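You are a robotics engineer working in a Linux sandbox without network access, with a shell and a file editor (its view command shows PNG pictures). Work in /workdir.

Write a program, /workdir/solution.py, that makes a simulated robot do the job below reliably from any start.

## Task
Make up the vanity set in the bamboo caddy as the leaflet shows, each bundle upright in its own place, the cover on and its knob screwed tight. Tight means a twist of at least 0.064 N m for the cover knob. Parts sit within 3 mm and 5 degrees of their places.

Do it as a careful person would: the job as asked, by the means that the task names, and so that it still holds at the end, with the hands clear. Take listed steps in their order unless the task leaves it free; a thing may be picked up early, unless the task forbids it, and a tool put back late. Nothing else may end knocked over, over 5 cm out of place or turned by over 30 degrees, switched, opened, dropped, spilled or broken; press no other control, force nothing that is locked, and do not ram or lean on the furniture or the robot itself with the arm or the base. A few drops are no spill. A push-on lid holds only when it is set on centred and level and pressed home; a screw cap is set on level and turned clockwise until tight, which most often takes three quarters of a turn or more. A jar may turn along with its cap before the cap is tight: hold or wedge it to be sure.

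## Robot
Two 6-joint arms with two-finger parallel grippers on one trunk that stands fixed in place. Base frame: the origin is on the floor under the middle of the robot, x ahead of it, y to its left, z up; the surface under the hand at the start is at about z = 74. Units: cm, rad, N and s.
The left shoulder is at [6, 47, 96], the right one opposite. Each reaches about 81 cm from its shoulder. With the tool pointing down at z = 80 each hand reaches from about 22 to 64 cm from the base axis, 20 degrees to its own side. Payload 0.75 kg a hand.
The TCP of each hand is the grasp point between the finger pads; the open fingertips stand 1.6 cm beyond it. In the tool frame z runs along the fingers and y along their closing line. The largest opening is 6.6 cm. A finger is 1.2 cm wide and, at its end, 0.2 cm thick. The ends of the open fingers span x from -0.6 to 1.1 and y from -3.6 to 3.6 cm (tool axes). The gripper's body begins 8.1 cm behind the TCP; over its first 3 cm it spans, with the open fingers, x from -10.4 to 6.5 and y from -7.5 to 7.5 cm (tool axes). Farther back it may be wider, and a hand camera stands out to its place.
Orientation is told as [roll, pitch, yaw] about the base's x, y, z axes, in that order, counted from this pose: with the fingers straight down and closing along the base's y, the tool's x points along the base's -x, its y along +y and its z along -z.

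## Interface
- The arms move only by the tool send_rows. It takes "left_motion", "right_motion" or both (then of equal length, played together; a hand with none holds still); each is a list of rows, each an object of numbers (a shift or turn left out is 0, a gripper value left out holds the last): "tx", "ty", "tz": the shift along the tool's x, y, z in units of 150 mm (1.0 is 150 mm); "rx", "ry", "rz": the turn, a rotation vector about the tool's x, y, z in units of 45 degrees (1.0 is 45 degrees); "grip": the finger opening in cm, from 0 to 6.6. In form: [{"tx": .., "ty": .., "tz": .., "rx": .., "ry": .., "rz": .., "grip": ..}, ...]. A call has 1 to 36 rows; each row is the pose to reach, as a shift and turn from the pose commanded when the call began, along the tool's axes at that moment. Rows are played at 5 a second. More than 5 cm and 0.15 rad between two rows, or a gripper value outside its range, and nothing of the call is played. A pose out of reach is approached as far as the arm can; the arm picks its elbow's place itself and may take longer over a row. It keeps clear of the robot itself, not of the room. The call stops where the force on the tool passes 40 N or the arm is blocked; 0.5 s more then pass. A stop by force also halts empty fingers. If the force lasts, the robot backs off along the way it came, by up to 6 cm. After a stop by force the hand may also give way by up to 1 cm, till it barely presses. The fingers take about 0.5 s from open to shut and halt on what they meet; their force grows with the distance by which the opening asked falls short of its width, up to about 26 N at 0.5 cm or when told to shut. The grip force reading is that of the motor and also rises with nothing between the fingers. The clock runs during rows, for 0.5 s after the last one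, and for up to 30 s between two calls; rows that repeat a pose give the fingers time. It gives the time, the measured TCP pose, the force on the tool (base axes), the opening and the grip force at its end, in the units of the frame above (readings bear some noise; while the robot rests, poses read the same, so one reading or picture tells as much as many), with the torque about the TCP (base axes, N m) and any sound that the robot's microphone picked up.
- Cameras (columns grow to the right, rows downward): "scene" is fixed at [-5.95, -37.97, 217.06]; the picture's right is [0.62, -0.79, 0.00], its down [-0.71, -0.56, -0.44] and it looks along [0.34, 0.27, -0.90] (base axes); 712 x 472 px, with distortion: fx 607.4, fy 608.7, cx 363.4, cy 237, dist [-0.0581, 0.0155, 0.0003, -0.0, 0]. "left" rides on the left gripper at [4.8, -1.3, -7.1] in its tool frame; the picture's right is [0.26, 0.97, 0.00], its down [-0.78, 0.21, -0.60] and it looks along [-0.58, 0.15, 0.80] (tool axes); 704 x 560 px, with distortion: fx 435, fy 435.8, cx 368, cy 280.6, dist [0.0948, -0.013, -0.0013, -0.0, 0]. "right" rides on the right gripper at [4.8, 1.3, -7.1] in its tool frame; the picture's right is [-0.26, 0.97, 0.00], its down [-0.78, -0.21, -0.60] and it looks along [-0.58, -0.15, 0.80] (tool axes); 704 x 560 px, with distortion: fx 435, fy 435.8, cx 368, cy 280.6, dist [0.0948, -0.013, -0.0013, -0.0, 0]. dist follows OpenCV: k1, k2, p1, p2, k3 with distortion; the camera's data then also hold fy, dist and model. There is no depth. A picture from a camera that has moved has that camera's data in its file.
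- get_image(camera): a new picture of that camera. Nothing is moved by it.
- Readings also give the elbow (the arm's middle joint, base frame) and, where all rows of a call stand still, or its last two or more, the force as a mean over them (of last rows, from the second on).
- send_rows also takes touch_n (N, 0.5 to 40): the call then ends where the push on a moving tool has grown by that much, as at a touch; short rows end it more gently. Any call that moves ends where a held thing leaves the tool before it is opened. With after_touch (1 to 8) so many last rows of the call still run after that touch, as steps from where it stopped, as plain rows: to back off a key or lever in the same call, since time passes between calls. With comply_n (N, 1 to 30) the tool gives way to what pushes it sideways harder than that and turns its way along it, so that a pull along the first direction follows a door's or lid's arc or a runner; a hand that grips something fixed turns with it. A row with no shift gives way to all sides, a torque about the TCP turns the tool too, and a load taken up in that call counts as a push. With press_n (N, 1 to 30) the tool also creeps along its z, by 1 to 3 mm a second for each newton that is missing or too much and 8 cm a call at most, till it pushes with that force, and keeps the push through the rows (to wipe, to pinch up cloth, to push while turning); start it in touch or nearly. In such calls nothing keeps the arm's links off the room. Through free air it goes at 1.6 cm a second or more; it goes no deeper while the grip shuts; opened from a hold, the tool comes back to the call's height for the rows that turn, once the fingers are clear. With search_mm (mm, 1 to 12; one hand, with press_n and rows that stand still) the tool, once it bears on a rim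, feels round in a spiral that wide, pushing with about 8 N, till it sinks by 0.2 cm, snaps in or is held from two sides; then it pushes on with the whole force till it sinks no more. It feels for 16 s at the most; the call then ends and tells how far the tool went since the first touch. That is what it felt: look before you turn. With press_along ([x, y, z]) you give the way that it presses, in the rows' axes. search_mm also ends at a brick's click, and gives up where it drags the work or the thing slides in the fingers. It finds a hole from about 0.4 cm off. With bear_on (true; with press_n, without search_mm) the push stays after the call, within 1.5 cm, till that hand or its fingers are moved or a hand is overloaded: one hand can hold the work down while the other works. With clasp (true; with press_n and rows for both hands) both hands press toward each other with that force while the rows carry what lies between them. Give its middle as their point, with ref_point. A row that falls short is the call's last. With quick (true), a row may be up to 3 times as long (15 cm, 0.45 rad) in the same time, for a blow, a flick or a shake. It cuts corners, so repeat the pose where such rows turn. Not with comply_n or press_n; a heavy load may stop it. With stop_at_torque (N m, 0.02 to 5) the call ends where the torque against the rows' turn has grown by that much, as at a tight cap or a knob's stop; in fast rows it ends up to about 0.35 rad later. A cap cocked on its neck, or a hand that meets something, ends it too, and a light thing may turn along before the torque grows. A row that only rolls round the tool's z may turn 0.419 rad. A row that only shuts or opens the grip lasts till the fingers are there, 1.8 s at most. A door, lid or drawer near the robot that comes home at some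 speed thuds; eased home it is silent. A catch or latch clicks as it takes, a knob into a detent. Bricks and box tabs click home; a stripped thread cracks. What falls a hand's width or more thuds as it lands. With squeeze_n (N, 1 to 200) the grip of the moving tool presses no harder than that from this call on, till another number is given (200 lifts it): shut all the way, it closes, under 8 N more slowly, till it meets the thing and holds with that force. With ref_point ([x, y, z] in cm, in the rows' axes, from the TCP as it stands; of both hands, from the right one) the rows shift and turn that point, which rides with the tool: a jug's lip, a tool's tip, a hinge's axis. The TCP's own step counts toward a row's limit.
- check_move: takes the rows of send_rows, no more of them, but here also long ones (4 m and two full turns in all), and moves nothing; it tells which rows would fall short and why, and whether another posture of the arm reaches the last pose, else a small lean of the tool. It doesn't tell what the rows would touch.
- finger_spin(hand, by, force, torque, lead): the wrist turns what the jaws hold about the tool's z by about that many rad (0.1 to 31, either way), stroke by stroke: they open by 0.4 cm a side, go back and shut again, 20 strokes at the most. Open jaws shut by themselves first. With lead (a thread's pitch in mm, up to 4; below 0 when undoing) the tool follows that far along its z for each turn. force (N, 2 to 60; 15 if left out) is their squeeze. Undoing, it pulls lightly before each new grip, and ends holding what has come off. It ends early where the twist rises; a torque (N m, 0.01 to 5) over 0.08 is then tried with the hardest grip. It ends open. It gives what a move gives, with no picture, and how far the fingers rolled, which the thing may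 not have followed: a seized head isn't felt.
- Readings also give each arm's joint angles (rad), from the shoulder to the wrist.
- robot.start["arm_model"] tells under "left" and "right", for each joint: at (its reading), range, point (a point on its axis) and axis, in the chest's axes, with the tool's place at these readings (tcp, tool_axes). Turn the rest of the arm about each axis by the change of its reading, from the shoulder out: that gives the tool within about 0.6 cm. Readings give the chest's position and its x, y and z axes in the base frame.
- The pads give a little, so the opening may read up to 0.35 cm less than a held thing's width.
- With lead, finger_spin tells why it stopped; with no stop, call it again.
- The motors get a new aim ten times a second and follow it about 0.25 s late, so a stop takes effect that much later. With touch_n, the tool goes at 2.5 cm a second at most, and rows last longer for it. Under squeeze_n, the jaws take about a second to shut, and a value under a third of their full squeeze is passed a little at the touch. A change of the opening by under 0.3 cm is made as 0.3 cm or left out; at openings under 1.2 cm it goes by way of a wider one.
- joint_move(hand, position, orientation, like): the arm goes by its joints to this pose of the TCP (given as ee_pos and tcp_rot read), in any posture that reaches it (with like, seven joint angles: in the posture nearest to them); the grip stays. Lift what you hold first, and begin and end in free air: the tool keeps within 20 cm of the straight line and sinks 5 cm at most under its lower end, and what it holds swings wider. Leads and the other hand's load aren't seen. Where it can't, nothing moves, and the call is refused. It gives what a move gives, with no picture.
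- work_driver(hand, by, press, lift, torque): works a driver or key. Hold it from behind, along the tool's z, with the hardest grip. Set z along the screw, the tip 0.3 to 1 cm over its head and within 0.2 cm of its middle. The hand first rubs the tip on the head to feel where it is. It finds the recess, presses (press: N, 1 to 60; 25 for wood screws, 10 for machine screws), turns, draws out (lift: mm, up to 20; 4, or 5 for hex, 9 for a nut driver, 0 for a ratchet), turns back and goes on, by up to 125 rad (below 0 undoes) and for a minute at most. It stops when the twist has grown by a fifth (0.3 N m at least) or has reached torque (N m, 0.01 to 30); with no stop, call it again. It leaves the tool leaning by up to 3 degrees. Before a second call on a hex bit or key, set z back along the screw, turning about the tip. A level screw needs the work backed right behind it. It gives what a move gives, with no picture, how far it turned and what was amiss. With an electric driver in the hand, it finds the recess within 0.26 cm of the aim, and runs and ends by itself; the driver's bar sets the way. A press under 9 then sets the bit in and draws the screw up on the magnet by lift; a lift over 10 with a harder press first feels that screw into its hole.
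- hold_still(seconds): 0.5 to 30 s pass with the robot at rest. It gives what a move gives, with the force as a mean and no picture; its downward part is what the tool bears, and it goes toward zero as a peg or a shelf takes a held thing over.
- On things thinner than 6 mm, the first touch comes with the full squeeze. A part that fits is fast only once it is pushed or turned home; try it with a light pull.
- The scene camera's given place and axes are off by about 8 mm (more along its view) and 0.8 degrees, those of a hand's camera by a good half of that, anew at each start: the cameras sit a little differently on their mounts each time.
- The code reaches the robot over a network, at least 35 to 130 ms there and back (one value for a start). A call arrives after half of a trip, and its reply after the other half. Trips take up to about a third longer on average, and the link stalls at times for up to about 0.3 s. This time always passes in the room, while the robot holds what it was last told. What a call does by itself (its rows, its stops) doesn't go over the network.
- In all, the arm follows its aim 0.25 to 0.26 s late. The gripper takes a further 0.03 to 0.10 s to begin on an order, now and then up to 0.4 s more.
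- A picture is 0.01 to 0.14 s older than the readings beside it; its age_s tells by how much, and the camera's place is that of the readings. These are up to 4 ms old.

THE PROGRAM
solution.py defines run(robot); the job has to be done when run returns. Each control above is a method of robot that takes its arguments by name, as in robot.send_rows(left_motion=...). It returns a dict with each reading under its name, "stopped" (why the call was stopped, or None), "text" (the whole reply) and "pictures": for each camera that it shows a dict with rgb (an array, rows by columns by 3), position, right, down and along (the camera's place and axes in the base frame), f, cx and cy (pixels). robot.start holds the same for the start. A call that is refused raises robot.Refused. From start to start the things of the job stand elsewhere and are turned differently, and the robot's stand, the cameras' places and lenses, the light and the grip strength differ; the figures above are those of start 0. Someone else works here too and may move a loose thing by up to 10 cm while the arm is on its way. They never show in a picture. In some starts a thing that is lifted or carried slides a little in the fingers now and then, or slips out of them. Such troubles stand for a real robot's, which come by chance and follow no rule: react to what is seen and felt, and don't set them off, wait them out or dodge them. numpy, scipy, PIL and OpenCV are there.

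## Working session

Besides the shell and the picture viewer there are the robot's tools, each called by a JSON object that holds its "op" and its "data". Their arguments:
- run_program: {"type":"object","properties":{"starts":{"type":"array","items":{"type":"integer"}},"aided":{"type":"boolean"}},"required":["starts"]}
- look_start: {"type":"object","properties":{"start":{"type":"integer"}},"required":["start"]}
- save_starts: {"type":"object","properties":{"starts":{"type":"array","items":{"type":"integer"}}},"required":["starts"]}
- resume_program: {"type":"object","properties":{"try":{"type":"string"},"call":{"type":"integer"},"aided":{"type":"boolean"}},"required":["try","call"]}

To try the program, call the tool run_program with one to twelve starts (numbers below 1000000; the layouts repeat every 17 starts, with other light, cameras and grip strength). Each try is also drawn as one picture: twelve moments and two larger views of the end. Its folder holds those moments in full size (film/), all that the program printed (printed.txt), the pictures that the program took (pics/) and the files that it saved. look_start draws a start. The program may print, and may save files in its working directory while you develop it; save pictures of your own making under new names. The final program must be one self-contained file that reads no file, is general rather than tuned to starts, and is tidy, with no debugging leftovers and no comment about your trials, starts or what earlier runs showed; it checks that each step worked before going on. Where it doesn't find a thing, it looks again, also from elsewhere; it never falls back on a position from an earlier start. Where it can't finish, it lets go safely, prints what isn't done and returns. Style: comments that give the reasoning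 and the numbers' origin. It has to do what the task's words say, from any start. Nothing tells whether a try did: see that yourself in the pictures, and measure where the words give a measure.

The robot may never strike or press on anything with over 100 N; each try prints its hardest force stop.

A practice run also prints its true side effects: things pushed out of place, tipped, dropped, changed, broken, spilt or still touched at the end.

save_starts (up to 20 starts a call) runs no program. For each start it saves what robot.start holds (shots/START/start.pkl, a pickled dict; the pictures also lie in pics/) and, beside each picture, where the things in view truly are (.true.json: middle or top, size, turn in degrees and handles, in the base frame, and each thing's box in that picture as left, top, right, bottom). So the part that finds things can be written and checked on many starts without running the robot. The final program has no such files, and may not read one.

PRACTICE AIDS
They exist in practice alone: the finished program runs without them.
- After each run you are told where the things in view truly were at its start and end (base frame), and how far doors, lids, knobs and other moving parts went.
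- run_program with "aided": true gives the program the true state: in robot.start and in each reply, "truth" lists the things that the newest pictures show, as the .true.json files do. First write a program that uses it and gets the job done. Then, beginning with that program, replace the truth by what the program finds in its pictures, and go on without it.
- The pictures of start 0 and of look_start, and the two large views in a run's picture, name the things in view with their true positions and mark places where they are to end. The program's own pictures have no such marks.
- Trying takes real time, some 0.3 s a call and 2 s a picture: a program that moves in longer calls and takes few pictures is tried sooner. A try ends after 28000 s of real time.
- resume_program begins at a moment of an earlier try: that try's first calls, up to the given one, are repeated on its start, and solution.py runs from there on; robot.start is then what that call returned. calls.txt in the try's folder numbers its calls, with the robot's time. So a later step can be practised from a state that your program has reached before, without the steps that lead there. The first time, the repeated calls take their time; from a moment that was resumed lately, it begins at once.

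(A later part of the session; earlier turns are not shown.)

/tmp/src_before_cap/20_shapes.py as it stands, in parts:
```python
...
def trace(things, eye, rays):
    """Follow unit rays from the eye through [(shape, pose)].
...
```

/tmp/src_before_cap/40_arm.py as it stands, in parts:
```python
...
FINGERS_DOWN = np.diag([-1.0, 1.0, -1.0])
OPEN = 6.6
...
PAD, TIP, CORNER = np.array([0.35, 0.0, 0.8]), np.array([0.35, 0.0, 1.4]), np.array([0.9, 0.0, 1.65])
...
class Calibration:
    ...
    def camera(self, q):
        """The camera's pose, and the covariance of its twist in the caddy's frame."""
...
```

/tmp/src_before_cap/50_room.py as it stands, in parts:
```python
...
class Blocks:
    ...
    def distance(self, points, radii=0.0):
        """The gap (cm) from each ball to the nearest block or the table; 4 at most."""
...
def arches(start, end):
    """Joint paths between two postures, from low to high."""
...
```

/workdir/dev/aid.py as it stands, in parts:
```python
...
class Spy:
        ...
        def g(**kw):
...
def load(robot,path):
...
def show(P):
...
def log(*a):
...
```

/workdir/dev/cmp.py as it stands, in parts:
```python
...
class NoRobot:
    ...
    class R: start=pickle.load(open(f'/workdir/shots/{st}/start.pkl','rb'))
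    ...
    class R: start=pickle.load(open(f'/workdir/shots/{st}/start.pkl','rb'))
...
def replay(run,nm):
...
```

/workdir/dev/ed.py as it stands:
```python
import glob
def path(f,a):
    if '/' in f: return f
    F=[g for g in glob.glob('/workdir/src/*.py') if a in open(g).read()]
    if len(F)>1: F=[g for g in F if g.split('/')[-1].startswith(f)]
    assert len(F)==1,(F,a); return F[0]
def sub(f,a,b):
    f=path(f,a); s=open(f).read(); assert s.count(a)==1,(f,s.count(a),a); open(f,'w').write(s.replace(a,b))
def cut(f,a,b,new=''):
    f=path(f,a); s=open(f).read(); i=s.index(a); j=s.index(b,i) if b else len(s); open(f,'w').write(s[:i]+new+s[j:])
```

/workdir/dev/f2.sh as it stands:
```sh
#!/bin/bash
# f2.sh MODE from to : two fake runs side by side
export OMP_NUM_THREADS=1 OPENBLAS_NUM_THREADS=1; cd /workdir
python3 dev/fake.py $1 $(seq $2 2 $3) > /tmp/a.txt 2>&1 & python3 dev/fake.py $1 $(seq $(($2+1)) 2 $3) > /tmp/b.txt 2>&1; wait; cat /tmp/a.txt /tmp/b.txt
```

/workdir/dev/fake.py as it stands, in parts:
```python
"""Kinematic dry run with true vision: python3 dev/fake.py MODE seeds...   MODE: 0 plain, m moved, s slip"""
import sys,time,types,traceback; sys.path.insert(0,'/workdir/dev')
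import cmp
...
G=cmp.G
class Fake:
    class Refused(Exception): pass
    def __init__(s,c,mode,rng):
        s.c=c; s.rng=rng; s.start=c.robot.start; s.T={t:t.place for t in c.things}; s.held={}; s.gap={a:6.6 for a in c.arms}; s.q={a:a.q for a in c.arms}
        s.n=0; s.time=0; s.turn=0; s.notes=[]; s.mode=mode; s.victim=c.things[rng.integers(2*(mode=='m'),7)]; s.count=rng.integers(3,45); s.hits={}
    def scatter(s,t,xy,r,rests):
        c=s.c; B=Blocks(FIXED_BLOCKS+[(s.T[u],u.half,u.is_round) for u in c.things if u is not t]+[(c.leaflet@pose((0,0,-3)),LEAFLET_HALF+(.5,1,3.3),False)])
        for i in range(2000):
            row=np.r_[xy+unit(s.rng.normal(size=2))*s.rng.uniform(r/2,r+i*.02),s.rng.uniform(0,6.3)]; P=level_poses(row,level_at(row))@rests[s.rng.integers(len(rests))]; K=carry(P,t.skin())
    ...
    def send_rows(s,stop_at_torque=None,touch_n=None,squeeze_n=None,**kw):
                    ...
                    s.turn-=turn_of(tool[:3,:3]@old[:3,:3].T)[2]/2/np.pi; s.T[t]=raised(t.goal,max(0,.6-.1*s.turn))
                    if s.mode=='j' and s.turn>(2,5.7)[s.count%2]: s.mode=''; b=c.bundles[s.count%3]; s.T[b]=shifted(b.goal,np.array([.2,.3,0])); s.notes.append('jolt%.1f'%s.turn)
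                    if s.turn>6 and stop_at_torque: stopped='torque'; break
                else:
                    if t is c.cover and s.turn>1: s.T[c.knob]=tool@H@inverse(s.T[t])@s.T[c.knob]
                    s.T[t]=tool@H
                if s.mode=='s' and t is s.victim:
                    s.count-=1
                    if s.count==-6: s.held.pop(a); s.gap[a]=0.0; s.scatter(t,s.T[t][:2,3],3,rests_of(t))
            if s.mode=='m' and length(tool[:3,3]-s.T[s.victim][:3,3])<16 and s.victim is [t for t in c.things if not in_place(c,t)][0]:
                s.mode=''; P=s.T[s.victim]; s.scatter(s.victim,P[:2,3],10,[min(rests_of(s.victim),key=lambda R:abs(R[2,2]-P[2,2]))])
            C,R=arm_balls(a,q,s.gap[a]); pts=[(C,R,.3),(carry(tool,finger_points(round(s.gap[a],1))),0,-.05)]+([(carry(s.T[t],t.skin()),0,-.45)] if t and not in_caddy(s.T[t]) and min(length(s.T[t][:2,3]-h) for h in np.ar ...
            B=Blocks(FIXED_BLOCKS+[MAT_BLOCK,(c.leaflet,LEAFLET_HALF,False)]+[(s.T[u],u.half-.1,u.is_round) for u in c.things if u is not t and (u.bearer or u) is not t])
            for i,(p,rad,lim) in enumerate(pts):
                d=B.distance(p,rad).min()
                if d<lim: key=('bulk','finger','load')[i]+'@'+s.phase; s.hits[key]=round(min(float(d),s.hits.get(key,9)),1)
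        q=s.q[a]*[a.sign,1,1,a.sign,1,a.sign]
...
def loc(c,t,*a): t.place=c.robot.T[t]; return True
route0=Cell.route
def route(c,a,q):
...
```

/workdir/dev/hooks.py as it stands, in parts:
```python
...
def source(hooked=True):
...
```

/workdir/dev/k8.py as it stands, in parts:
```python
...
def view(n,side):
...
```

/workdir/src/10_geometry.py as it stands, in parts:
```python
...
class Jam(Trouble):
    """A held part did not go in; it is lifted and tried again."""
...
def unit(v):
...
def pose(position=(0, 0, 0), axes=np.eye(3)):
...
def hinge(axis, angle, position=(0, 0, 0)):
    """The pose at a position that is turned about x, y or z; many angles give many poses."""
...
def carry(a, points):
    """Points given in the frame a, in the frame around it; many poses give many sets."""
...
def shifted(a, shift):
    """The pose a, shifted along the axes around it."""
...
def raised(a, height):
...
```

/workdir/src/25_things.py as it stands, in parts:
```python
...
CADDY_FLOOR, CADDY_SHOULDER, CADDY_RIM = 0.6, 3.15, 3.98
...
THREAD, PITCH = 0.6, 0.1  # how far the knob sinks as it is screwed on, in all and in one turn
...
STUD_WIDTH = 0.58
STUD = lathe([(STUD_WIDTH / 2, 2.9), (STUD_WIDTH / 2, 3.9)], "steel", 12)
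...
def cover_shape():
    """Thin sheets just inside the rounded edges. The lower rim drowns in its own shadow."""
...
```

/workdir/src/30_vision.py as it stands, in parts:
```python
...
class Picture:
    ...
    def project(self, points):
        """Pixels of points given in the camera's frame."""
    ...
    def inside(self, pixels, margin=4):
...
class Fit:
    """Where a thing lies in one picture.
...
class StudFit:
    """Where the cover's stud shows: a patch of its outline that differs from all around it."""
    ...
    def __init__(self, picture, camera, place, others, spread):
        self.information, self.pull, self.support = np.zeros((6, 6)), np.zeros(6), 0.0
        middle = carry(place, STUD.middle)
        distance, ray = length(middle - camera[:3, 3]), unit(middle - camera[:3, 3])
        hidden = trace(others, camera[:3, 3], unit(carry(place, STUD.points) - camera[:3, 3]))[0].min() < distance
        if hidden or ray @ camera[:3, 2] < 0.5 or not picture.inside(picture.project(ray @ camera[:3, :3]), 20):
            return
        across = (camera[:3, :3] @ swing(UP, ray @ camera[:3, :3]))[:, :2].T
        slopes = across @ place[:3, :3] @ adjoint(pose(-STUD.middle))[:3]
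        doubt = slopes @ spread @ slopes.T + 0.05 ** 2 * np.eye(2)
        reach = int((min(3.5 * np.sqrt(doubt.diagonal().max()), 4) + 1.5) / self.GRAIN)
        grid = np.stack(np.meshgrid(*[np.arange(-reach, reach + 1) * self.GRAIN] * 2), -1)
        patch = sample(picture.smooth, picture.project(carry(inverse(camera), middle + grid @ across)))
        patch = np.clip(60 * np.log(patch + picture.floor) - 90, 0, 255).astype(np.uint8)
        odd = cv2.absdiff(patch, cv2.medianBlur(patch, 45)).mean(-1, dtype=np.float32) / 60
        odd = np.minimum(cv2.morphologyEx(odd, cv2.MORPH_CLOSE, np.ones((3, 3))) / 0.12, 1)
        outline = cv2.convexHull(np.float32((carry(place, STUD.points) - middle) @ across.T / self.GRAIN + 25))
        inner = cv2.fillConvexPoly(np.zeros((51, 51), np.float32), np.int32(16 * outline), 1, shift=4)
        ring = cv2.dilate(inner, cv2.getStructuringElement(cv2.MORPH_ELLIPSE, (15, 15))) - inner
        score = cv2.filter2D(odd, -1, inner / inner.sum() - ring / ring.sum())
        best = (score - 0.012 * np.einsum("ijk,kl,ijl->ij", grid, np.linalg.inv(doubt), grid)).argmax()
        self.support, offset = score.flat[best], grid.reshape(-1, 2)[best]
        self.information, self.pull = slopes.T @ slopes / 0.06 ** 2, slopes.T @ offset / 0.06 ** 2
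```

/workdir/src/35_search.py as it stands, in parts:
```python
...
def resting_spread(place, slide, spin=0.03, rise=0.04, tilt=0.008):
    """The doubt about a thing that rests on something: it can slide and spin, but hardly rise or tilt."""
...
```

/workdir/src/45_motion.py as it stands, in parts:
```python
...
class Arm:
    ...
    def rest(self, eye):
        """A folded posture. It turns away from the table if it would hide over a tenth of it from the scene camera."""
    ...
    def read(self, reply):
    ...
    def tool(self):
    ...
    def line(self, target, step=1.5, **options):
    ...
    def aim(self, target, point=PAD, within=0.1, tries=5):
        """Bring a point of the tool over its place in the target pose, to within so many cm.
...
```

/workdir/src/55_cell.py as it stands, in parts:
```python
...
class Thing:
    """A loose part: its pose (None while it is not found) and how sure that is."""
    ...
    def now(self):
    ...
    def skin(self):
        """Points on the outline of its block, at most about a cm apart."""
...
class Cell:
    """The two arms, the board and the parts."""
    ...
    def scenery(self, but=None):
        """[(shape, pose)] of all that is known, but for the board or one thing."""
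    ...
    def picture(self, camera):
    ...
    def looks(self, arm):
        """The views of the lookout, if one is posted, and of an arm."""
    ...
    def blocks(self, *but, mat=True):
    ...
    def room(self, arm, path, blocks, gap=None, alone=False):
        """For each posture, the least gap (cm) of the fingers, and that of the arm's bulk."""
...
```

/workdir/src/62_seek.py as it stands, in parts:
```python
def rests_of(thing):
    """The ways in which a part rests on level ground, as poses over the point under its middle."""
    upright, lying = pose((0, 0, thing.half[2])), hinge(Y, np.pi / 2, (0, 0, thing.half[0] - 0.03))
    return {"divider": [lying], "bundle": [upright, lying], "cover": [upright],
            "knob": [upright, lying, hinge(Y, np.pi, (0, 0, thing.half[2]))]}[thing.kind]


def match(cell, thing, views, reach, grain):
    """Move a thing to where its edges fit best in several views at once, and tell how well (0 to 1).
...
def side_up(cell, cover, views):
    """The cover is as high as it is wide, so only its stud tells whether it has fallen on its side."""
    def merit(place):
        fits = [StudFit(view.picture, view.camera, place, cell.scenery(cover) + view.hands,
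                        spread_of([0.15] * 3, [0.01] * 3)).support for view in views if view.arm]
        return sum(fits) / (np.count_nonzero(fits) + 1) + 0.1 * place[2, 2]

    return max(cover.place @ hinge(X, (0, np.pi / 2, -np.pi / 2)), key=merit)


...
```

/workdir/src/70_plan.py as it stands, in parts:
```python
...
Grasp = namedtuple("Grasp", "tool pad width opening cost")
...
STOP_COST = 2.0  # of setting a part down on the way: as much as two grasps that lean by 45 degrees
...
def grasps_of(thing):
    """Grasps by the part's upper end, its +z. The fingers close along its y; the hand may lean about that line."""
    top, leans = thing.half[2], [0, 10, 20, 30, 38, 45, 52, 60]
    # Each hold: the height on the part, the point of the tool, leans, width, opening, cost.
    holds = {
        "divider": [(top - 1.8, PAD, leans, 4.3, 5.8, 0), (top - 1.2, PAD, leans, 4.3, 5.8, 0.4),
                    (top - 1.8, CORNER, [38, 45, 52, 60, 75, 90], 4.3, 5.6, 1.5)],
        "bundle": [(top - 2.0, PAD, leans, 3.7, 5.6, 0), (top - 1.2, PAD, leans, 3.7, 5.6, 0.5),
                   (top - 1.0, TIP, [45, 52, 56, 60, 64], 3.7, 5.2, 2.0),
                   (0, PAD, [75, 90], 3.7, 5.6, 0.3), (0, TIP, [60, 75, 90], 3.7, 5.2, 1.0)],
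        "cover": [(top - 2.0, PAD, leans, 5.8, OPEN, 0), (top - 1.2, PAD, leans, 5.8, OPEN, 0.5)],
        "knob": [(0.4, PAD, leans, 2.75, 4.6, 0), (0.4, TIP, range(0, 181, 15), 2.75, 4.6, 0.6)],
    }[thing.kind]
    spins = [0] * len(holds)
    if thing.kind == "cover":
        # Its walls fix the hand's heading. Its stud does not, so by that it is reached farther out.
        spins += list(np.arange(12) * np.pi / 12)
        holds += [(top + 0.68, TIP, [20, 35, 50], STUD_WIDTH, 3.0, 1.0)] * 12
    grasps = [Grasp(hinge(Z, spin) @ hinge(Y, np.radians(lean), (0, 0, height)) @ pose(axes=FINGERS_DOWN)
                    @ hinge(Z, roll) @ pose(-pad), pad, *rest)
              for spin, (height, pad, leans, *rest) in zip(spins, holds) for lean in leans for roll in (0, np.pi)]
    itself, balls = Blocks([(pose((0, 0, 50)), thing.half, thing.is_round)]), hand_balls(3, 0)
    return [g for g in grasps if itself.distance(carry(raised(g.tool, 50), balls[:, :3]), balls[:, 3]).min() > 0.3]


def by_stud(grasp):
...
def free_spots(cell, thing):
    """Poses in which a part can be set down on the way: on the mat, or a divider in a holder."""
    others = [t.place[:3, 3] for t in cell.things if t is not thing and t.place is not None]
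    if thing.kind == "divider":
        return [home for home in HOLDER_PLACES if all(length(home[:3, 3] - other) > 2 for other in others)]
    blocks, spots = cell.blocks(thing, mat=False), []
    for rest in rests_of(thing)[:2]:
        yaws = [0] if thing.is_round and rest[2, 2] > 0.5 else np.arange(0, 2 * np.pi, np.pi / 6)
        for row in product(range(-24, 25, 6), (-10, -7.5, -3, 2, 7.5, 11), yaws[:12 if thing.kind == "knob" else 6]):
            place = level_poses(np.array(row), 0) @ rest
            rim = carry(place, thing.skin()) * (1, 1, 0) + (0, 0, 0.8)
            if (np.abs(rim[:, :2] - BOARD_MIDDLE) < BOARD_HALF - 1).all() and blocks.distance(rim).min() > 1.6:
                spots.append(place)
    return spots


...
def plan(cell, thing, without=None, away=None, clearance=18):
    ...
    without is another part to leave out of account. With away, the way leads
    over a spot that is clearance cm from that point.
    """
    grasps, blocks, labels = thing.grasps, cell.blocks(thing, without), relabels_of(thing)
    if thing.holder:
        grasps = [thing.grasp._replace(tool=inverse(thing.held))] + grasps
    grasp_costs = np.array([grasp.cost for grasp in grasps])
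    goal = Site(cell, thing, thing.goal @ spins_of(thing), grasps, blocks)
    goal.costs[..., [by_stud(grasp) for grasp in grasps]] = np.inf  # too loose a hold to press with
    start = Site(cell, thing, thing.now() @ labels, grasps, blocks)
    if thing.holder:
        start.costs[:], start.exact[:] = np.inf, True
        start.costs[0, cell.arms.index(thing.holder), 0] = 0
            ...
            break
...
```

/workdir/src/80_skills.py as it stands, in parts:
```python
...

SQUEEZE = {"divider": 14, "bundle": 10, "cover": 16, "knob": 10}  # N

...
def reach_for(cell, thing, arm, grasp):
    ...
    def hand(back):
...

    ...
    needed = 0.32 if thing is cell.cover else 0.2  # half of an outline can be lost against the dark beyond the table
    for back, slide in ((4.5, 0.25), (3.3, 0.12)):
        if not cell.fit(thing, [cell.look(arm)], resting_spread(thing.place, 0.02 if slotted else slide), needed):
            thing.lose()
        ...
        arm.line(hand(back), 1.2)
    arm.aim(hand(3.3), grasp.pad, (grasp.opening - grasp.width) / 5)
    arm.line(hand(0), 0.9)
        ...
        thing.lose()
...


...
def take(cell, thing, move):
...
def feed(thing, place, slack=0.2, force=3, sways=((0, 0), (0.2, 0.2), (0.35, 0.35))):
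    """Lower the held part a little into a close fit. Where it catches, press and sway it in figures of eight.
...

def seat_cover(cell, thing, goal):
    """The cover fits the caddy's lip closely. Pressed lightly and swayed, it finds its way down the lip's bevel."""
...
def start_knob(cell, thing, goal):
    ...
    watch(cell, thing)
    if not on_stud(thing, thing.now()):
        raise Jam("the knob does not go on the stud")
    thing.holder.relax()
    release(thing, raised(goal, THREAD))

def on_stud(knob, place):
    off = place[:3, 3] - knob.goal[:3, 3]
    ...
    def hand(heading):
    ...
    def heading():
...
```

```bash
cd /workdir && export OMP_NUM_THREADS=1 OPENBLAS_NUM_THREADS=1 && cat dev/cmp.py; cat dev/rp.py; python3 - <<'E'
import sys; sys.path.insert(0,'dev')
from hooks import source
exec(source(True))
t=Thing("cover", "cover", cover_shape(), (8.1, 2.9, 2.9), 0, CADDY_SHOULDER)
print([(round(float(carry(g.tool,g.pad)[2]),1),round(float(np.degrees(np.arccos(-g.tool[2,2])))),int(np.sign(g.tool[1,1]))) for g in t.grasps if not by_stud(g)])
E
```

```text
import sys,pickle,glob,json; import numpy as np
from hooks import source
G={}; exec(compile(source()+open('/workdir/dev/aid.py').read(),'src','exec'),G); globals().update(G)
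class View:
    def __init__(s,*a): s.picture,s.camera,s.spread,s.hands=a
def pic_of(s):
    f,c,d=s['lens']; return Picture(dict(rgb=s['rgb'],f=f[0],fy=f[1],cx=c[0],cy=c[1],dist=d,right=[1,0,0],down=[0,1,0],along=[0,0,1],position=[0,0,0]))
def shots(run): return pickle.load(open(glob.glob(f'/workdir/runs/{run}*/shots.pkl')[0],'rb'))
def render(pic,cam,things):
    u,v=np.meshgrid(np.arange(pic.size[0]),np.arange(pic.size[1])); r=pic.rays(np.stack([u,v],-1).reshape(-1,2))@cam[:3,:3].T
    d,m,n,l,o=trace(things,cam[:3,3],r); return shade(m,n,l).reshape(*u.shape,3).astype(np.uint8)
def wire(im,pic,cam,shape,place,col=(255,0,0),k=1,o=(0,0),solids=None):
    for s in (solids or shape.solids):
        for a,b,*_ in s.edges:
            P=carry(inverse(cam)@place,np.linspace(s.points[a],s.points[b],16)); P=P[P[:,2]>1]
            if len(P)>1: cv2.polylines(im,[np.round(((pic.project(P)-o+.5)*k-.5)*16).astype(np.int32)],False,col,1,cv2.LINE_AA,4)
def sheet(ims,cols,out='/tmp/s.png',scale=1):
    ims=[cv2.resize(np.clip(i,0,255).astype(np.uint8),None,fx=scale,fy=scale,interpolation=cv2.INTER_AREA) for i in ims]
    h=max(i.shape[0] for i in ims); w=max(i.shape[1] for i in ims); W=np.zeros((h*((len(ims)+cols-1)//cols),w*cols,3),np.uint8)
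    for k,i in enumerate(ims): W[k//cols*h:k//cols*h+i.shape[0],k%cols*w:k%cols*w+i.shape[1]]=i if i.ndim==3 else i[...,None]
    cv2.imwrite(out,W[...,::-1])
def stretch(im,lo=2,hi=98):
    im=cv2.GaussianBlur(im.astype(np.float32),(0,0),.8); a,b=np.percentile(im,[lo,hi]); return np.clip((im-a)/(b-a)*255,0,255).astype(np.uint8)
class NoRobot:
    start=pickle.load(open('/workdir/shots/3/start.pkl','rb'))
def cell_of(s):
    c=Cell(NoRobot)
    for t,p in zip(c.things,s['things'].values()): t.place=p
    v=View(pic_of(s),s['camera'],s['spread'],[(hand_shape(g),t) for g,t in zip(s['gaps'],s['tools'])]); v.arm=None
    return c,v
def marks(v,fits):
    im=v.picture.rgb.copy()
    for f in fits:
        if f.count:
            for p,g in zip((f.found.pixels+.5)*v.picture.focal/f.picture.focal-.5,f.good): x,y=np.round(p).astype(int); im[y:y+2,x:x+2]=(0,255,0) if g else (255,0,0)
    return im
def true_base(st):
    T=json.load(open(f'/workdir/shots/{st}/pics/000_scene.true.json'))['things']; cad=[t for t in T if 'caddy' in t['name']][0]
    return inverse(hinge(Z,np.radians(cad['yaw']),[*cad['centre'][:2],74.9]))
def surveyed(st):
    d=sorted(glob.glob(f'/workdir/runs/01[678]_start{st}/shots.pkl'))[-1]; S=pickle.load(open(d,'rb'))
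    class R: start=pickle.load(open(f'/workdir/shots/{st}/start.pkl','rb'))
    c=load(R,d.split('runs/')[1].replace('shots.pkl','surveyed')); V=[]
    for s in S:
        v=View(pic_of(s),s['camera'],s['spread'],[(hand_shape(g),t) for g,t in zip(s['gaps'],s['tools'])]); v.arm=s['side'] and c.arms[s['side']=='right']; v.gaps=s['gaps']; V.append(v)
    T=json.load(open(f'/workdir/shots/{st}/pics/000_scene.true.json'))['things']; cad=[t for t in T if 'caddy' in t['name']][0]
    B=inverse(hinge(Z,np.radians(cad['yaw']),[*cad['centre'][:2],74.9])); truth={}; c.base=B
    for t in c.things[2:]:
        u=[u for u in T if NAMES[t.name] in u['name']][0]
        truth[t.name]=B@hinge(Z,np.radians(u['yaw']),np.array(u['centre'])-(0,0,.5*(t is c.cover)))@(hinge(X,np.radians(u['tilt'])) if t is c.cover else hinge(Y,np.radians(u['tilt'])))
    return c,V,truth
def found(st):
    class R: start=pickle.load(open(f'/workdir/shots/{st}/start.pkl','rb'))
    d=sorted(glob.glob(f'/workdir/runs/01[678]_start{st}/shots.pkl'))[-1]
    c=load(R,d.split('runs/')[1].replace('shots.pkl','surveyed'))
    for t,p in zip(c.things,pickle.load(open(f'/workdir/shots/{st}/found.pkl','rb'))['places']): t.place=p
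    for a in c.arms: a.q=a.park
    c.base=true_base(st)
    return c
def replay(run,nm):
    import types
    S=pickle.load(open(glob.glob(f'/workdir/runs/{run}/{nm}.pk')[0],'rb')); c,_=cell_of(S[0]); c.leaflet=S[0]['leaflet']; V=[]
    for s in S:
        v=View(pic_of(s),s['camera'],s['spread'],[(hand_shape(g),t) for g,t in zip(s['gaps'],s['tools'])]); v.arm=c.arms[s['side']=='right']; V.append(v)
    t=[t for t in c.things if t.name[:5]==s['name'][:5]][0]
    if s['held'][s['name']] is not None:
        tool=t.place@inverse(s['H']); t.held=s['H']; t.holder=v.arm; v.arm.model=types.SimpleNamespace(mount=s['mount'],tool=lambda q:tool)
    return c,t,V,s['prior']
def logged(run):
    import re
    for l in open(f'/workdir/runs/{run}/log.txt'):
        if re.match(r'v\d',l):
            m=re.search(r'true \[(.*)\] tilt (\d+)',l); yield l[:4],l.split()[2],m and np.array(m[1].split(),float),m and int(m[2])
def sought(run,n):
    S=pickle.load(open(f'/workdir/runs/{run}/seek{n}.pk','rb')); c,_=cell_of(S[0]); c.leaflet=S[0]['leaflet']; V=[]
    for s in S:
        v=View(pic_of(s),s['camera'],s['spread'],[(hand_shape(g),t) for g,t in zip(s['gaps'],s['tools'])]); v.arm=s['side'] and c.arms[s['side']=='right']; V.append(v)
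    return c,V
"""Replay logged fits: python3 dev/rp.py names runs...  gives support and error; also with the thing displaced by 3 cm"""
import sys; sys.path.insert(0,'/workdir/dev')
from cmp import *
S={}
for run in sys.argv[2:]:
    for nm,name,true,tilt in logged(run):
        if name not in sys.argv[1]: continue
        row=[]
        for k in (0,1):
            c,t,V,prior=replay(run,nm)
            if k:
                if t.holder: row+=[0]; continue
                a=int(nm[1:])*2.4; t.place=shifted(t.place,3*np.array([np.cos(a),np.sin(a),0]))
            ok=c.fit(t,V,prior); f=c.last_fit; n=sum(g.count for g in f.fits); s=sum(g.count*g.support for g in f.fits)/max(n,30)
            row+=[s] if k else [s,length((t.now()[:3,3]-true)[:2])]
        S.setdefault(name,[]).append(row)
for k,v in S.items(): v=np.array(v); print(k,len(v),'low',np.sort(v[:,0])[:4],'err %.3f'%np.sqrt((v[:,1]**2).mean()),np.sort(v[:,1])[-3:],'false',np.sort(v[:,2])[-4:])
[(0.9, 0, 1), (0.9, 0, -1), (0.9, 10, 1), (0.9, 10, -1), (0.9, 20, 1), (0.9, 20, -1), (0.9, 30, 1), (0.9, 30, -1), (0.9, 38, 1), (0.9, 38, -1), (0.9, 45, 1), (1.7, 0, 1), (1.7, 0, -1), (1.7, 10, 1), (1.7, 10, -1), (1.7, 20, 1), (1.7, 20, -1), (1.7, 30, 1), (1.7, 30, -1), (1.7, 38, 1), (1.7, 38, -1), (1.7, 45, 1), (1.7, 45, -1), (1.7, 52, 1)]
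```

```bash
cd /workdir && for d in runs/04[34]*; do echo -n "$d "; awk '/== plan knob/{getline; p=$2" "$5" "$6} /== start_knob/{f=1} /== seen_at_rest/{f=0} f && /^v/{s=s" "$7} END{print p, s}' $d/log.txt; done; awk '/== plan knob/{f=1} /== screw_knob/{f=0} f' runs/043_start76/log.txt | grep -v "^     #" | cut -c1-170
```

```text
runs/043_start40 right 20d 20d  B0.6 B0.6 B0.5
runs/043_start70 right 20d 20d  B0.5 B0.5 B0.5
runs/043_start72 right 10d 10d  B0.5 B0.5 B0.7
runs/043_start76 left 38u 38u  B0.7 B0.6 B0.6
runs/043_start80  
runs/043_start84 right 30d 60u  B0.6 B0.6 B0.6
runs/043_start85 left 30d 30d  B0.8 B0.7 B0.6
runs/043_start91 right 20d 20d  B0.5 B0.5 B0.5
runs/044_start101 right 38d 52u  B0.7 B0.8 B0.7
runs/044_start71 right 20d 20d  B0.5 B0.6 B0.6
runs/044_start73 left 10u 10u  B0.5 B0.6 B0.5
runs/044_start75 right 10u 10u  B0.5 B0.6 B0.5
runs/044_start77 right 21d 20d  B0.7 B0.7 B0.6
runs/044_start78 right 10d 10d  B0.6 B0.6 B0.6
runs/044_start79 right 21d 20d  B0.7 B0.6 B0.6
runs/044_start81 left 10d 10d  B0.7 B0.6 B0.7 B0.7 B0.7 B0.6
runs/044_start82 right 30d 30d  B0.8 B0.6 B0.6
runs/044_start83 right 20d 20d  B0.5 B0.5 B0.5
runs/044_start86 right 30d 30d  B0.6 B0.6 B0.6
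runs/044_start97 right 30d 30d  B0.6 B0.6 B0.6
== plan knob #316 t610
  -> left 2.4 w2.75 38u 38u goal
== take knob #316 t610
v058 #319 knob ok0 B0.9 T153/0.88 d0.01/0 [17.72 -0.58  1.3 ] tilt(-0.0,-0.1) yaw 66.0 | true [17.63 -0.65  1.3 ] tilt 0 yaw -53
v059 #321 knob ok0 B0.9 T157/0.91 d0.00/0 [17.71 -0.59  1.29] tilt(-0.0,-0.1) yaw 66.1 | true [17.63 -0.65  1.3 ] tilt 0 yaw -53
== plan knob #331 t639
  -> left 0.7 w2.75 38u 38u goal
== put knob #331 t639
== start_knob knob #331 t639
v060 #335 knob ok0 B0.7 T43/0.88 B0.7 T141/0.75 d0.06/1 [ 0.04 -0.08 12.57] tilt(-0.7,-0.1) yaw -89.6 | true [-0.01 -0.1  12.6 ] tilt 0 yaw -23
v061 #338 knob ok0 B0.7 T40/0.90 B0.6 T142/0.75 d0.01/1 [ 0.06  0.   11.69] tilt(-0.7,0.1) yaw -89.5 | true [ 0.09 -0.11 11.7 ] tilt 0 yaw -23
v062 #343 knob ok0 B0.7 T39/0.92 B0.6 T135/0.70 d0.08/1 [ 0.01 -0.07 10.87] tilt(-0.3,-0.4) yaw -89.3 | true [-0.01 -0.1  10.9 ] tilt 0 yaw -18
== seen_at_rest knob #346 t663
v063 #348 knob ok0 B0.7 T114/0.91 B0.8 T156/0.92 d0.07/1 [-0.02 -0.03 10.91] tilt(-0.4,-0.1) yaw 89.4 | true [-0.01 -0.1  10.9 ] tilt 0 yaw -18
== advance  #348 t663
```

```bash
cd /workdir && export OMP_NUM_THREADS=1 OPENBLAS_NUM_THREADS=1 && cat > dev/pull.py <<'E'
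import sys,re; sys.path.insert(0,'/workdir/dev')
from cmp import *
for d in sorted(glob.glob('/workdir/runs/04[34]*')):
    run=d.split('/')[-1]; L=open(d+'/log.txt').read(); row=[]
    for stage,k in (('start_knob',0),('seat_cover',1)):
        if '== '+stage not in L: continue
        nm=[l[:4] for l in L.split('== '+stage)[-1].splitlines() if re.match(r'v\d+ #\d+ \w+ ok',l)][k]
        c,t,V,prior=replay(run,nm); cv=c.cover; h=1.5 if k==0 else t.now()[2,3]-cv.goal[2,3]; out=[]
        for P in (cv.goal,raised(cv.goal,h)):
            sp=resting_spread(P,0.1,0.02,0.1)
            F=[Fit(v.picture,v.camera,cv.shape,P,c.scenery(cv)+v.hands,sp,c.rng) for v in V]
            out+=['%3.0f+%3.0f'%tuple(f.merit for f in F)]
        S=StudFit(V[0].picture,V[0].camera,cv.goal,c.scenery(cv)+V[0].hands,sp).support
        row.append(f'h{h:.1f} rest {out[0]} up {out[1]} stud {S:.2f}')
    print(run[4:],' | '.join(row))
E
python3 dev/pull.py
```

```text
start40 h1.5 rest  47+ 50 up  16+  1 stud 0.37 | h1.8 rest   6+  1 up  47+ 39 stud 0.31
start70 h1.5 rest  57+ 26 up  18+ -6 stud 0.30 | h1.7 rest  -4+ -3 up  70+ 41 stud 0.25
start72 h1.5 rest  68+ 32 up   3+  4 stud 0.24 | h1.7 rest   4+  9 up  86+ 40 stud -0.01
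start76 h1.5 rest  54+ 47 up   7+  7 stud 0.21 | h1.4 rest -14+ 11 up  40+ 44 stud 0.27
start80 
start84 h1.5 rest  69+ 30 up  -2+ 18 stud 0.38 | h1.8 rest   6+  8 up  68+ 36 stud 0.36
start85 h1.5 rest  67+ 42 up   0+  4 stud 0.48 | h1.7 rest   6+ 11 up  79+ 40 stud 0.36
start91 h1.5 rest  55+ 49 up  31+  3 stud 0.20 | h1.8 rest  -1+  3 up  47+ 52 stud 0.33
start101 h1.5 rest  69+ 22 up  -2+  5 stud 0.32 | h1.8 rest  -8+ -6 up  64+ 32 stud 0.36
start71 h1.5 rest  42+ 55 up  35+  2 stud 0.21 | h1.6 rest   8+ 16 up  81+ 49 stud 0.31
start73 h1.5 rest  87+ 43 up   4+ 12 stud 0.19 | h1.6 rest  -5+  4 up  58+ 32 stud 0.32
start75 h1.5 rest  77+ 44 up  -2+  2 stud 0.33 | h1.6 rest  10+  3 up  64+ 27 stud 0.33
start77 h1.5 rest  84+ 55 up  56+  5 stud 0.40 | h1.6 rest  -5+ -4 up  34+ 61 stud -0.05
start78 h1.5 rest  39+ 67 up  19+  1 stud 0.24 | h1.7 rest  -3+ 15 up  74+ 49 stud 0.30
start79 h1.5 rest  58+ 43 up  23+  0 stud 0.28 | h1.9 rest   3+  6 up  48+ 50 stud 0.19
start81 h1.5 rest  45+ 45 up   4+ 11 stud 0.17 | h1.6 rest  -6+  8 up  64+ 33 stud 0.22
start82 h1.5 rest  43+ 61 up  41+  5 stud 0.35 | h1.8 rest   6+ 11 up  45+ 65 stud 0.28
start83 h1.5 rest  69+ 45 up  16+ 10 stud 0.41 | h1.7 rest  17+  9 up 123+ 62 stud 0.23
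start86 h1.5 rest  56+ 52 up   7+ 10 stud 0.40 | h1.4 rest  28+-11 up 119+ 45 stud 0.06
start97 h1.5 rest  77+ 56 up  18+  7 stud 0.37 | h2.0 rest  12+ -3 up  83+ 42 stud 0.34
```

```bash
cd /workdir && export OMP_NUM_THREADS=1 OPENBLAS_NUM_THREADS=1 && mkdir -p dev/bak/v045 && cp src/* dev/bak/v045/ && python3 - <<'E'
import sys; sys.path.insert(0,'dev')
from ed import *
# grasps
sub('70','''        "cover": [(top - 2.0, PAD, leans, 5.8, OPEN, 0), (top - 1.2, PAD, leans, 5.8, OPEN, 0.5)],
''','''        "cover": [(top - depth, PAD, leans, 5.8, OPEN, 0.5 * (3.6 - depth)) for depth in (3.6, 2.8, 2.0, 1.2)],
''')
cut('70','''    spins = [0] * len(holds)
''','''    itself, balls =''','''    frames = [np.eye(4)] * len(holds)
    if thing.kind == "cover":
        # Its walls fix the hand's heading. Its stud does not, so by that it is reached farther out.
        frames += list(hinge(Z, np.arange(12) * np.pi / 12))
        holds += [(top + 0.68, TIP, [20, 35, 50], STUD_WIDTH, 3.0, 1.8)] * 12
        # Fallen over, it is taken near an end, from whichever side is up, and stood on its other end.
        frames += list(hinge(X, np.arange(4) * np.pi / 2, (4.5, 0, 0)))
        holds += [(top - depth, PAD, [30, 45, 60], 5.8, OPEN, 3 * STOP_COST) for depth in (2.5, 1.0, 2.5, 1.0)]
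    grasps = [Grasp(frame @ hinge(Y, np.radians(lean), (0, 0, height)) @ pose(axes=FINGERS_DOWN)
                    @ hinge(Z, roll) @ pose(-pad), pad, *rest)
              for frame, (height, pad, leans, *rest) in zip(frames, holds) for lean in leans for roll in (0, np.pi)]
''')
sub('70','''    # Each hold: the height on the part, the point of the tool, leans, width, opening, cost.
''','''    # Each hold: the height on the part, the point of the tool, leans, width, opening, cost.
    # Shallow ones cost more, since a part may slide in the fingers.
''')
sub('70','''    for rest in rests_of(thing)[:2]:
        yaws = [0] if thing.is_round and rest[2, 2] > 0.5 else np.arange(0, 2 * np.pi, np.pi / 6)
        for row in product(range(-24, 25, 6), (-10, -7.5, -3, 2, 7.5, 11), yaws[:12 if thing.kind == "knob" else 6]):
''','''    for rest in rests_of(thing)[:1 if thing is cell.cover and thing.now()[2, 2] > 0.5 else 2]:
        yaws = {"bundle": (6, 1), "cover": (12, 6), "knob": (12, 1)}[thing.kind][int(rest[2, 2] > 0.5)]  # that differ
        for row in product(range(-24, 25, 6), (-10, -7.5, -3, 2, 7.5, 11), np.arange(yaws) * np.pi / 6):
''')
sub('62','''    return {"divider": [lying], "bundle": [upright, lying], "cover": [upright],
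''','''    # The cover's outline is the same with any side up; upside down it leans on its stud by 0.37 rad.
    return {"divider": [lying], "bundle": [upright, lying], "cover": [upright, lying, hinge(X, 0.37, (0, 0, 3.75))],
''')
sub('62','''so only its stud tells whether it has fallen on its side."""''','''so only its stud tells which side is up."""''')
sub('62','''hinge(X, (0, np.pi / 2, -np.pi / 2))''','''hinge(X, np.arange(4) * np.pi / 2)''')
sub('30','''        hidden = trace(others, camera[:3, 3], unit(carry(place, STUD.points) - camera[:3, 3]))[0].min() < distance
        if hidden or ray @ camera[:3, 2] < 0.5 or not picture.inside(picture.project(ray @ camera[:3, :3]), 20):
            return
''','''        screened = distance - trace(others, camera[:3, 3], unit(carry(place, STUD.points) - camera[:3, 3]))[0].min()
        if screened > 0.5 or ray @ camera[:3, 2] < 0.5 or not picture.inside(picture.project(ray @ camera[:3, :3]), 20):
            return
''')
sub('80','''    for back, slide in ((4.5, 0.25), (3.3, 0.12)):
''','''    # The last aim is taken with the fingertips just short of the part.
    pad, way = carry(grasp.tool, grasp.pad), grasp.tool[:3, 2]
    short = max(3.3, 1.3 + np.min((thing.half + pad * np.sign(way)) / (np.abs(way) + 1e-9)))
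    for back, slide in ((short + 1.2, 0.25), (short, 0.12)):
''')
sub('80','arm.aim(hand(3.3), grasp.pad','arm.aim(hand(short), grasp.pad')
sub('80','"cover": 16,','"cover": 20,')
sub('80','''    if not on_stud(thing, thing.now()):
        raise Jam("the knob does not go on the stud")
''','''    down = thing.now()
    if not on_stud(thing, down):
        if not lifts_cover(cell, thing):
            raise Jam("the knob does not go on the stud")
        feed(thing, down, 0.3)
''')
sub('80','''def on_stud(knob, place):''','''def lifts_cover(cell, knob):
    """Try the held knob with a light pull: if its thread has caught, the cover comes up with it."""
    arm, cover = knob.holder, cell.cover
    arm.line(raised(arm.tool, 1.5), 0.6)
    views, lift = cell.looks(arm), (knob.now() - raised(knob.goal, THREAD))[:3, 3]

    def merit(place):
        return sum(Fit(view.picture, view.camera, cover.shape, place, cell.scenery(cover) + view.hands,
                       resting_spread(place, 0.15, rise=0.2), cell.rng).merit for view in views)

    return merit(shifted(cover.place, lift)) > merit(cover.place)


def on_stud(knob, place):''')
E
python3 dev/lint.py; python3 - <<'E'
import sys; sys.path.insert(0,'dev')
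from hooks import source
exec(source(True))
t=Thing("cover", "cover", cover_shape(), (8.1, 2.9, 2.9), 0, CADDY_SHOULDER)
def short(t,g):
    pad, way = carry(g.tool, g.pad), g.tool[:3, 2]
    return round(float(max(3.3, 1.3 + np.min((t.half + pad * np.sign(way)) / (np.abs(way) + 1e-9)))),1)
for g in t.grasps:
    if not by_stud(g): print(*carry(g.tool,g.pad).round(1)+0,round(float(np.degrees(np.arcsin(-g.tool[0,2])))),'u' if g.tool[0,0]<0 else 'd',short(t,g),end=' | ')
print({short(t,g) for g in t.grasps if by_stud(g)})
for k,h in (('divider',(.2,2.15,3.3)),('bundle',(1.85,1.85,3.75)),('knob',(1.4,1.4,1.3))):
    t=Thing(k,k,None,h,0,0); print(k,sorted({short(t,g) for g in t.grasps}))
E
```

```text
long 0
0.0 0.0 -0.7 0 u 4.9 | 0.0 0.0 -0.7 0 d 4.9 | 0.0 0.0 -0.7 10 u 5.0 | 0.0 0.0 -0.7 10 d 5.0 | 0.0 0.0 -0.7 20 u 5.1 | 0.0 0.0 -0.7 20 d 5.1 | 0.0 0.0 -0.7 30 u 5.5 | 0.0 0.0 0.1 0 u 4.1 | 0.0 0.0 0.1 0 d 4.1 | 0.0 0.0 0.1 10 u 4.1 | 0.0 0.0 0.1 10 d 4.1 | 0.0 0.0 0.1 20 u 4.3 | 0.0 0.0 0.1 20 d 4.3 | 0.0 0.0 0.1 30 u 4.5 | 0.0 0.0 0.1 30 d 4.5 | 0.0 0.0 0.1 38 u 4.9 | 0.0 0.0 0.9 0 u 3.3 | 0.0 0.0 0.9 0 d 3.3 | 0.0 0.0 0.9 10 u 3.3 | 0.0 0.0 0.9 10 d 3.3 | 0.0 0.0 0.9 20 u 3.4 | 0.0 0.0 0.9 20 d 3.4 | 0.0 0.0 0.9 30 u 3.6 | 0.0 0.0 0.9 30 d 3.6 | 0.0 0.0 0.9 38 u 3.8 | 0.0 0.0 0.9 38 d 3.8 | 0.0 0.0 0.9 45 u 4.1 | 0.0 0.0 1.7 0 u 3.3 | 0.0 0.0 1.7 0 d 3.3 | 0.0 0.0 1.7 10 u 3.3 | 0.0 0.0 1.7 10 d 3.3 | 0.0 0.0 1.7 20 u 3.3 | 0.0 0.0 1.7 20 d 3.3 | 0.0 0.0 1.7 30 u 3.3 | 0.0 0.0 1.7 30 d 3.3 | 0.0 0.0 1.7 38 u 3.3 | 0.0 0.0 1.7 38 d 3.3 | 0.0 0.0 1.7 45 u 3.3 | 0.0 0.0 1.7 45 d 3.3 | 0.0 0.0 1.7 52 u 3.3 | 4.5 0.0 0.4 30 u 4.2 | 4.5 0.0 0.4 30 d 4.2 | 4.5 0.0 0.4 45 u 4.8 | 4.5 0.0 0.4 45 d 4.8 | 4.5 0.0 0.4 60 u 5.5 | 4.5 0.0 0.4 60 d 5.5 | 4.5 -1.9 0.0 30 u 3.3 | 4.5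 -1.9 0.0 30 d 3.3 | 4.5 -1.9 0.0 45 u 3.3 | 4.5 -1.9 0.0 45 d 3.3 | 4.5 -1.9 0.0 60 u 3.3 | 4.5 -1.9 0.0 60 d 3.3 | 4.5 0.0 -0.4 30 u 4.2 | 4.5 0.0 -0.4 30 d 4.2 | 4.5 0.0 -0.4 45 u 4.8 | 4.5 0.0 -0.4 45 d 4.8 | 4.5 0.0 -0.4 60 u 5.5 | 4.5 0.0 -0.4 60 d 5.5 | 4.5 1.9 0.0 30 u 3.3 | 4.5 1.9 0.0 30 d 3.3 | 4.5 1.9 0.0 45 u 3.3 | 4.5 1.9 0.0 45 d 3.3 | 4.5 1.9 0.0 60 u 3.3 | 4.5 1.9 0.0 60 d 3.3 | {3.3}
divider [3.3]
bundle [3.3, 3.4, 3.6, 3.8, 3.9]
knob [3.3]
```

```bash
cd /workdir && export OMP_NUM_THREADS=1 OPENBLAS_NUM_THREADS=1 && python3 - <<'E'
import sys; sys.path.insert(0,'dev')
from ed import *
sub('70','''    goal.costs[..., [by_stud(grasp) for grasp in grasps]] = np.inf  # too loose a hold to press with
''','''    # Held by its stud or its end, the cover cannot be pressed home.
    goal.costs[..., [by_stud(g) or abs(carry(g.tool, g.pad)[0]) > 3 for g in grasps]] = np.inf
''')
f='/workdir/dev/fake.py'
sub(f,"s.scatter(t,s.T[t][:2,3],3,rests_of(t))","s.scatter(t,s.T[t][:2,3],3,fallen(t) if t is c.cover else rests_of(t))")
sub(f,"class Fake:","def fallen(t): R=rests_of(t); return [R[0]@hinge(X,np.pi/2),R[2]@hinge(X,np.pi)]\nclass Fake:")
sub(f,"s.count=rng.integers(3,45); s.hits={}","s.count=rng.integers(3,45); s.hits={}\n        if mode=='c': s.mode='s'; s.victim=c.cover; s.count=rng.integers(3,25)")
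sub(f,"route0=Cell.route","take0=G['take']\ndef take(c,t,m):\n    if t is c.cover: c.robot.notes.append(m.arm.side[0]+'%.0f,%.0f,%.1f/%.0f'%(*carry(m.grasp.tool,m.grasp.pad).round(2)+0,np.degrees(np.arccos(-(m.start@m.grasp.tool)[2,2]))))\n    take0(c,t,m)\nG['take']=take\nroute0=Cell.route")
E
dev/f2.sh 0 0 16; timeout 450 dev/f2.sh c 0 16
```

```text
0 r0,0,0.1/30 | OK  [715s 15s]
2 l0,0,3.6/50 glide3.7 l0,0,0.1/38 | OK  [769s 10s]
4 r0,0,3.6/35 glide3.0 r0,0,0.1/30 | OK  [716s 9s]
6 l0,0,3.6/20 glide3.0 l0,0,0.1/10 | OK  [750s 16s]
8 r0,0,-0.7/19 l0,0,0.1/10 | OK  [777s 10s]
10 r0,0,0.1/30 | OK  [726s 7s]
12 r0,0,3.6/50 glide3.7 r0,0,0.1/30 | OK  [806s 11s]
14 l0,0,-0.7/10 l0,0,-0.7/0 | OK  [767s 17s]
16 r0,0,3.6/35 glide3.0 l0,0,0.1/30 | OK  [745s 29s]
1 r0,0,3.6/50 glide3.7 l0,0,0.1/30 | OK  [755s 10s]
3 l0,0,0.1/38 | OK  [651s 5s]
5 l0,0,0.1/30 | OK  [651s 5s]
7 r0,0,0.1/38 | OK  [651s 6s]
9 r0,0,3.6/35 glide3.7 r0,0,0.1/20 | OK  [803s 16s]
11 l0,0,0.1/10 | OK  [657s 5s]
13 r0,0,0.1/30 | OK  [658s 5s]
15 l0,0,0.1/20 | OK  [658s 5s]
0 r0,0,0.1/30 cover->[3.3 9.8 2.9] z0 r4,2,0.0/45 r0,0,0.1/60 | the cover has slipped out; OK  [831s 18s]
2 l0,0,3.6/50 cover->[-2.7  9.   2.9] z0 | the cover has slipped out; no arm can move the cover as needed x6; Not done: cover, knob.  [514s 12s]
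4 r0,0,3.6/35 glide3.0 cover->[ 2.7 11.5  3.8] z-1 r4,0,-0.4/49 r0,0,0.1/60 | the cover has slipped out; no clear way for the right arm; OK {'finger@put:cover': -0.4, 'finger@recover:': -0.5} [829s 13s]
6 l0,0,3.6/20 glide3.0 cover->[-19.2   6.7   2.9] z0 l0,0,3.6/40 glide4.7 l0,0,0.1/10 | the cover has slipped out; OK  [809s 26s]
8 r0,0,-0.7/19 cover->[32.5  9.9  2. ] z0 r4,-2,0.0/30 l0,0,0.1/52 l0,0,0.1/52 l0,0,0.1/52 l0,0,0.1/52 l0,0,0.1/52 l0,0,0.1/52 | the cover has slipped out; no clear way for the left arm x6; Not done: cover, knob.  [506s 23s]
10 r0,0,0.1/30 cover->[ 5.8 10.8  2.9] z0 r4,-2,0.0/45 r0,0,0.1/60 | the cover has slipped out; OK {'finger@recover:': -0.3} [842s 11s]
12 r0,0,3.6/50 glide3.7 cover->[21.9  6.5  3.8] z-1 | the cover has slipped out; no arm can move the cover as needed x6; Not done: cover, knob.  [544s 14s]
14 l0,0,-0.7/10 cover->[-1.9  9.9  2.9] z0 l4,2,0.0/30 l4,2,0.0/45 l0,0,0.1/60 | the cover has slipped out; no clear way for the left arm; OK {'load@put:cover': -0.9, 'load@take:cover': -0.9} [864s 31s]
16 r0,0,3.6/35 glide3.0 cover->[-4.3  8.6  3.8] z-1 l4,0,-0.4/36 r0,0,0.1/60 | the cover has slipped out; OK {'finger@put:cover': -0.6, 'finger@recover:': -0.9} [836s 33s]
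1 r0,0,3.6/50 glide3.7 cover->[18.4  9.9  3.8] z-1 r4,0,-0.4/49 l0,0,0.9/45 | the cover has slipped out; OK  [831s 13s]
3 l0,0,0.1/38 cover->[ 2.1 10.4  2.9] z0 l4,2,0.0/45 l0,0,0.1/60 | the cover has slipped out; OK {'finger@recover:': -0.7} [767s 10s]
5 l0,0,0.1/30 cover->[-5.2 11.9  2.9] z0 l4,2,0.0/45 l0,0,0.1/60 | the cover has slipped out; OK {'finger@take:cover': -0.5, 'finger@recover:': -0.5} [770s 9s]
7 r0,0,0.1/38 cover->[-2.8  7.9  2.9] z0 l4,2,0.0/45 r0,0,0.1/60 | the cover has slipped out; OK  [768s 9s]
9 r0,0,3.6/35 glide3.7 cover->[17.7  2.1  3.8] z-1 r4,0,-0.4/49 r0,0,0.1/60 | the cover has slipped out; no clear way for the right arm; OK  [883s 20s]
11 l0,0,0.1/10 cover->[-2.7 -7.6  2.9] z0 l0,0,3.6/40 glide4.7 l0,0,0.1/10 | the cover has slipped out; OK  [760s 11s]
13 r0,0,0.1/30 cover->[1.7 7.8 3.8] z-1 r4,0,-0.4/49 l0,0,0.1/60 | the cover has slipped out; OK  [774s 10s]
15 l0,0,0.1/20 cover->[0.8 7.2 3.8] z-1 | the cover has slipped out; no arm can move the cover as needed x6; Not done: cover, knob.  [473s 16s]
```

```bash
cd /workdir && export OMP_NUM_THREADS=1 OPENBLAS_NUM_THREADS=1 && python3 - <<'E'
import sys; sys.path.insert(0,'dev')
from ed import *
sub('70','0.5 * (3.6 - depth)) for depth in (3.6, 2.8, 2.0, 1.2)]','0.5 * (3.8 - depth)) for depth in (3.8, 3.1, 2.6, 2.0, 1.2)]')
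f='/workdir/dev/fake.py'
sub(f,"    return p\n","""    if p is None and a.load and os.environ.get('DBG'):
        print('q',a.q,q,show(a.load.now()),show(a.model.tool(q)@a.load.held)); B=c.blocks(a.load)
        for path in arches(a.q,q):
            r=np.array([*c.room(a,path,B),B.distance(carry(a.model.tool(path)@a.load.held,a.load.skin())).min(-1)]); print('  ',r[:,0],r[:,-1],r.min(1),r.argmin(1),len(path))
        sys.exit()
    return p
""")
sub(f,"import sys,time,","import os,sys,time,")
E
for s in 8 4 9 14; do DBG=1 python3 dev/fake.py c $s | sed -n '1p;2p;7,8p;13,14p'; done
```

```text
8 r0,0,-0.9/19 cover->[32.5  9.9  2. ] z0 r4,-2,0.0/30 l0,0,-0.2/52 l0,0,-0.2/52 l0,0,-0.2/52 l0,0,-0.2/52 l0,0,-0.2/52 l0,0,-0.2/52 | the cover has slipped out; no clear way for the left arm x6; Not done: cover, knob.  [506s 24s]
q [0.36 0.69 1.6  1.48 0.51 0.88] [ 1.05  0.36  1.79 -0.69  1.23  2.12] [ 2.63 11.51  6.75] tilt(-1.7,-20.6) yaw -4.7 [12.   -7.5  10.57] tilt(-28.6,-49.6) yaw 60.0
   [3.8 4.  3. ] [4.   4.   2.47] [-1.73  2.42 -4.63] [18 13 67] 105
   [3.8 4.  3. ] [4.   4.   2.47] [3.8  4.   0.18] [ 0  0 65] 117
   [3.8 4.  3. ] [4.   4.   2.47] [3.8  4.   0.97] [ 0  0 93] 137
   [3.8 4.  3. ] [4.   4.   2.47] [3.8  4.   2.14] [  0   0 142] 145
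   [3.8 4.  3. ] [4.   4.   2.47] [ 3.8   4.   -1.32] [  0   0 121] 209
q [0.14 0.55 1.9  1.35 0.7  0.41] [ 0.68  0.73  1.16 -0.64  1.76  2.21] [17.69  2.09  6.75] tilt(-1.5,-20.7) yaw -4.0 [24.   -3.   10.57] tilt(-57.3,-0.0) yaw 0.0
   [4.  4.  1.4] [4.   4.   2.47] [ 3.41  4.   -3.69] [51  0 81] 117
   [4.  4.  1.4] [4.   4.   2.47] [4.   4.   1.35] [0 0 1] 129
   [4.  4.  1.4] [4.   4.   2.47] [4.   4.   1.29] [0 0 2] 149
   [4.  4.  1.4] [4.   4.   2.47] [4.   4.   1.35] [0 0 1] 157
   [4.  4.  1.4] [4.   4.   2.47] [4.   4.   1.29] [0 0 2] 221
q [-0.56  0.53  1.68 -0.56  0.6   1.16] [-0.96  0.53  1.71  0.54  1.85  0.5 ] [-1.92  9.87  5.9 ] tilt(-17.6,54.5) yaw 65.3 [-24.    -7.5   10.57] tilt(-0.0,57.3) yaw 90.0
   [2.42 4.   1.82] [4.   4.   2.47] [-1.25  3.14 -5.64] [11 28 34] 63
   [2.42 4.   1.82] [4.   4.   2.47] [ 2.42  4.   -1.79] [ 0  0 55] 75
   [2.42 4.   1.82] [4.   4.   2.47] [ 2.42  4.   -1.67] [ 0  0 50] 95
   [2.42 4.   1.82] [4.   4.   2.47] [2.42 4.   0.34] [ 0  0 95] 103
   [2.42 4.   1.82] [4.   4.   2.47] [ 2.42  4.   -0.7 ] [ 0  0 91] 167
```

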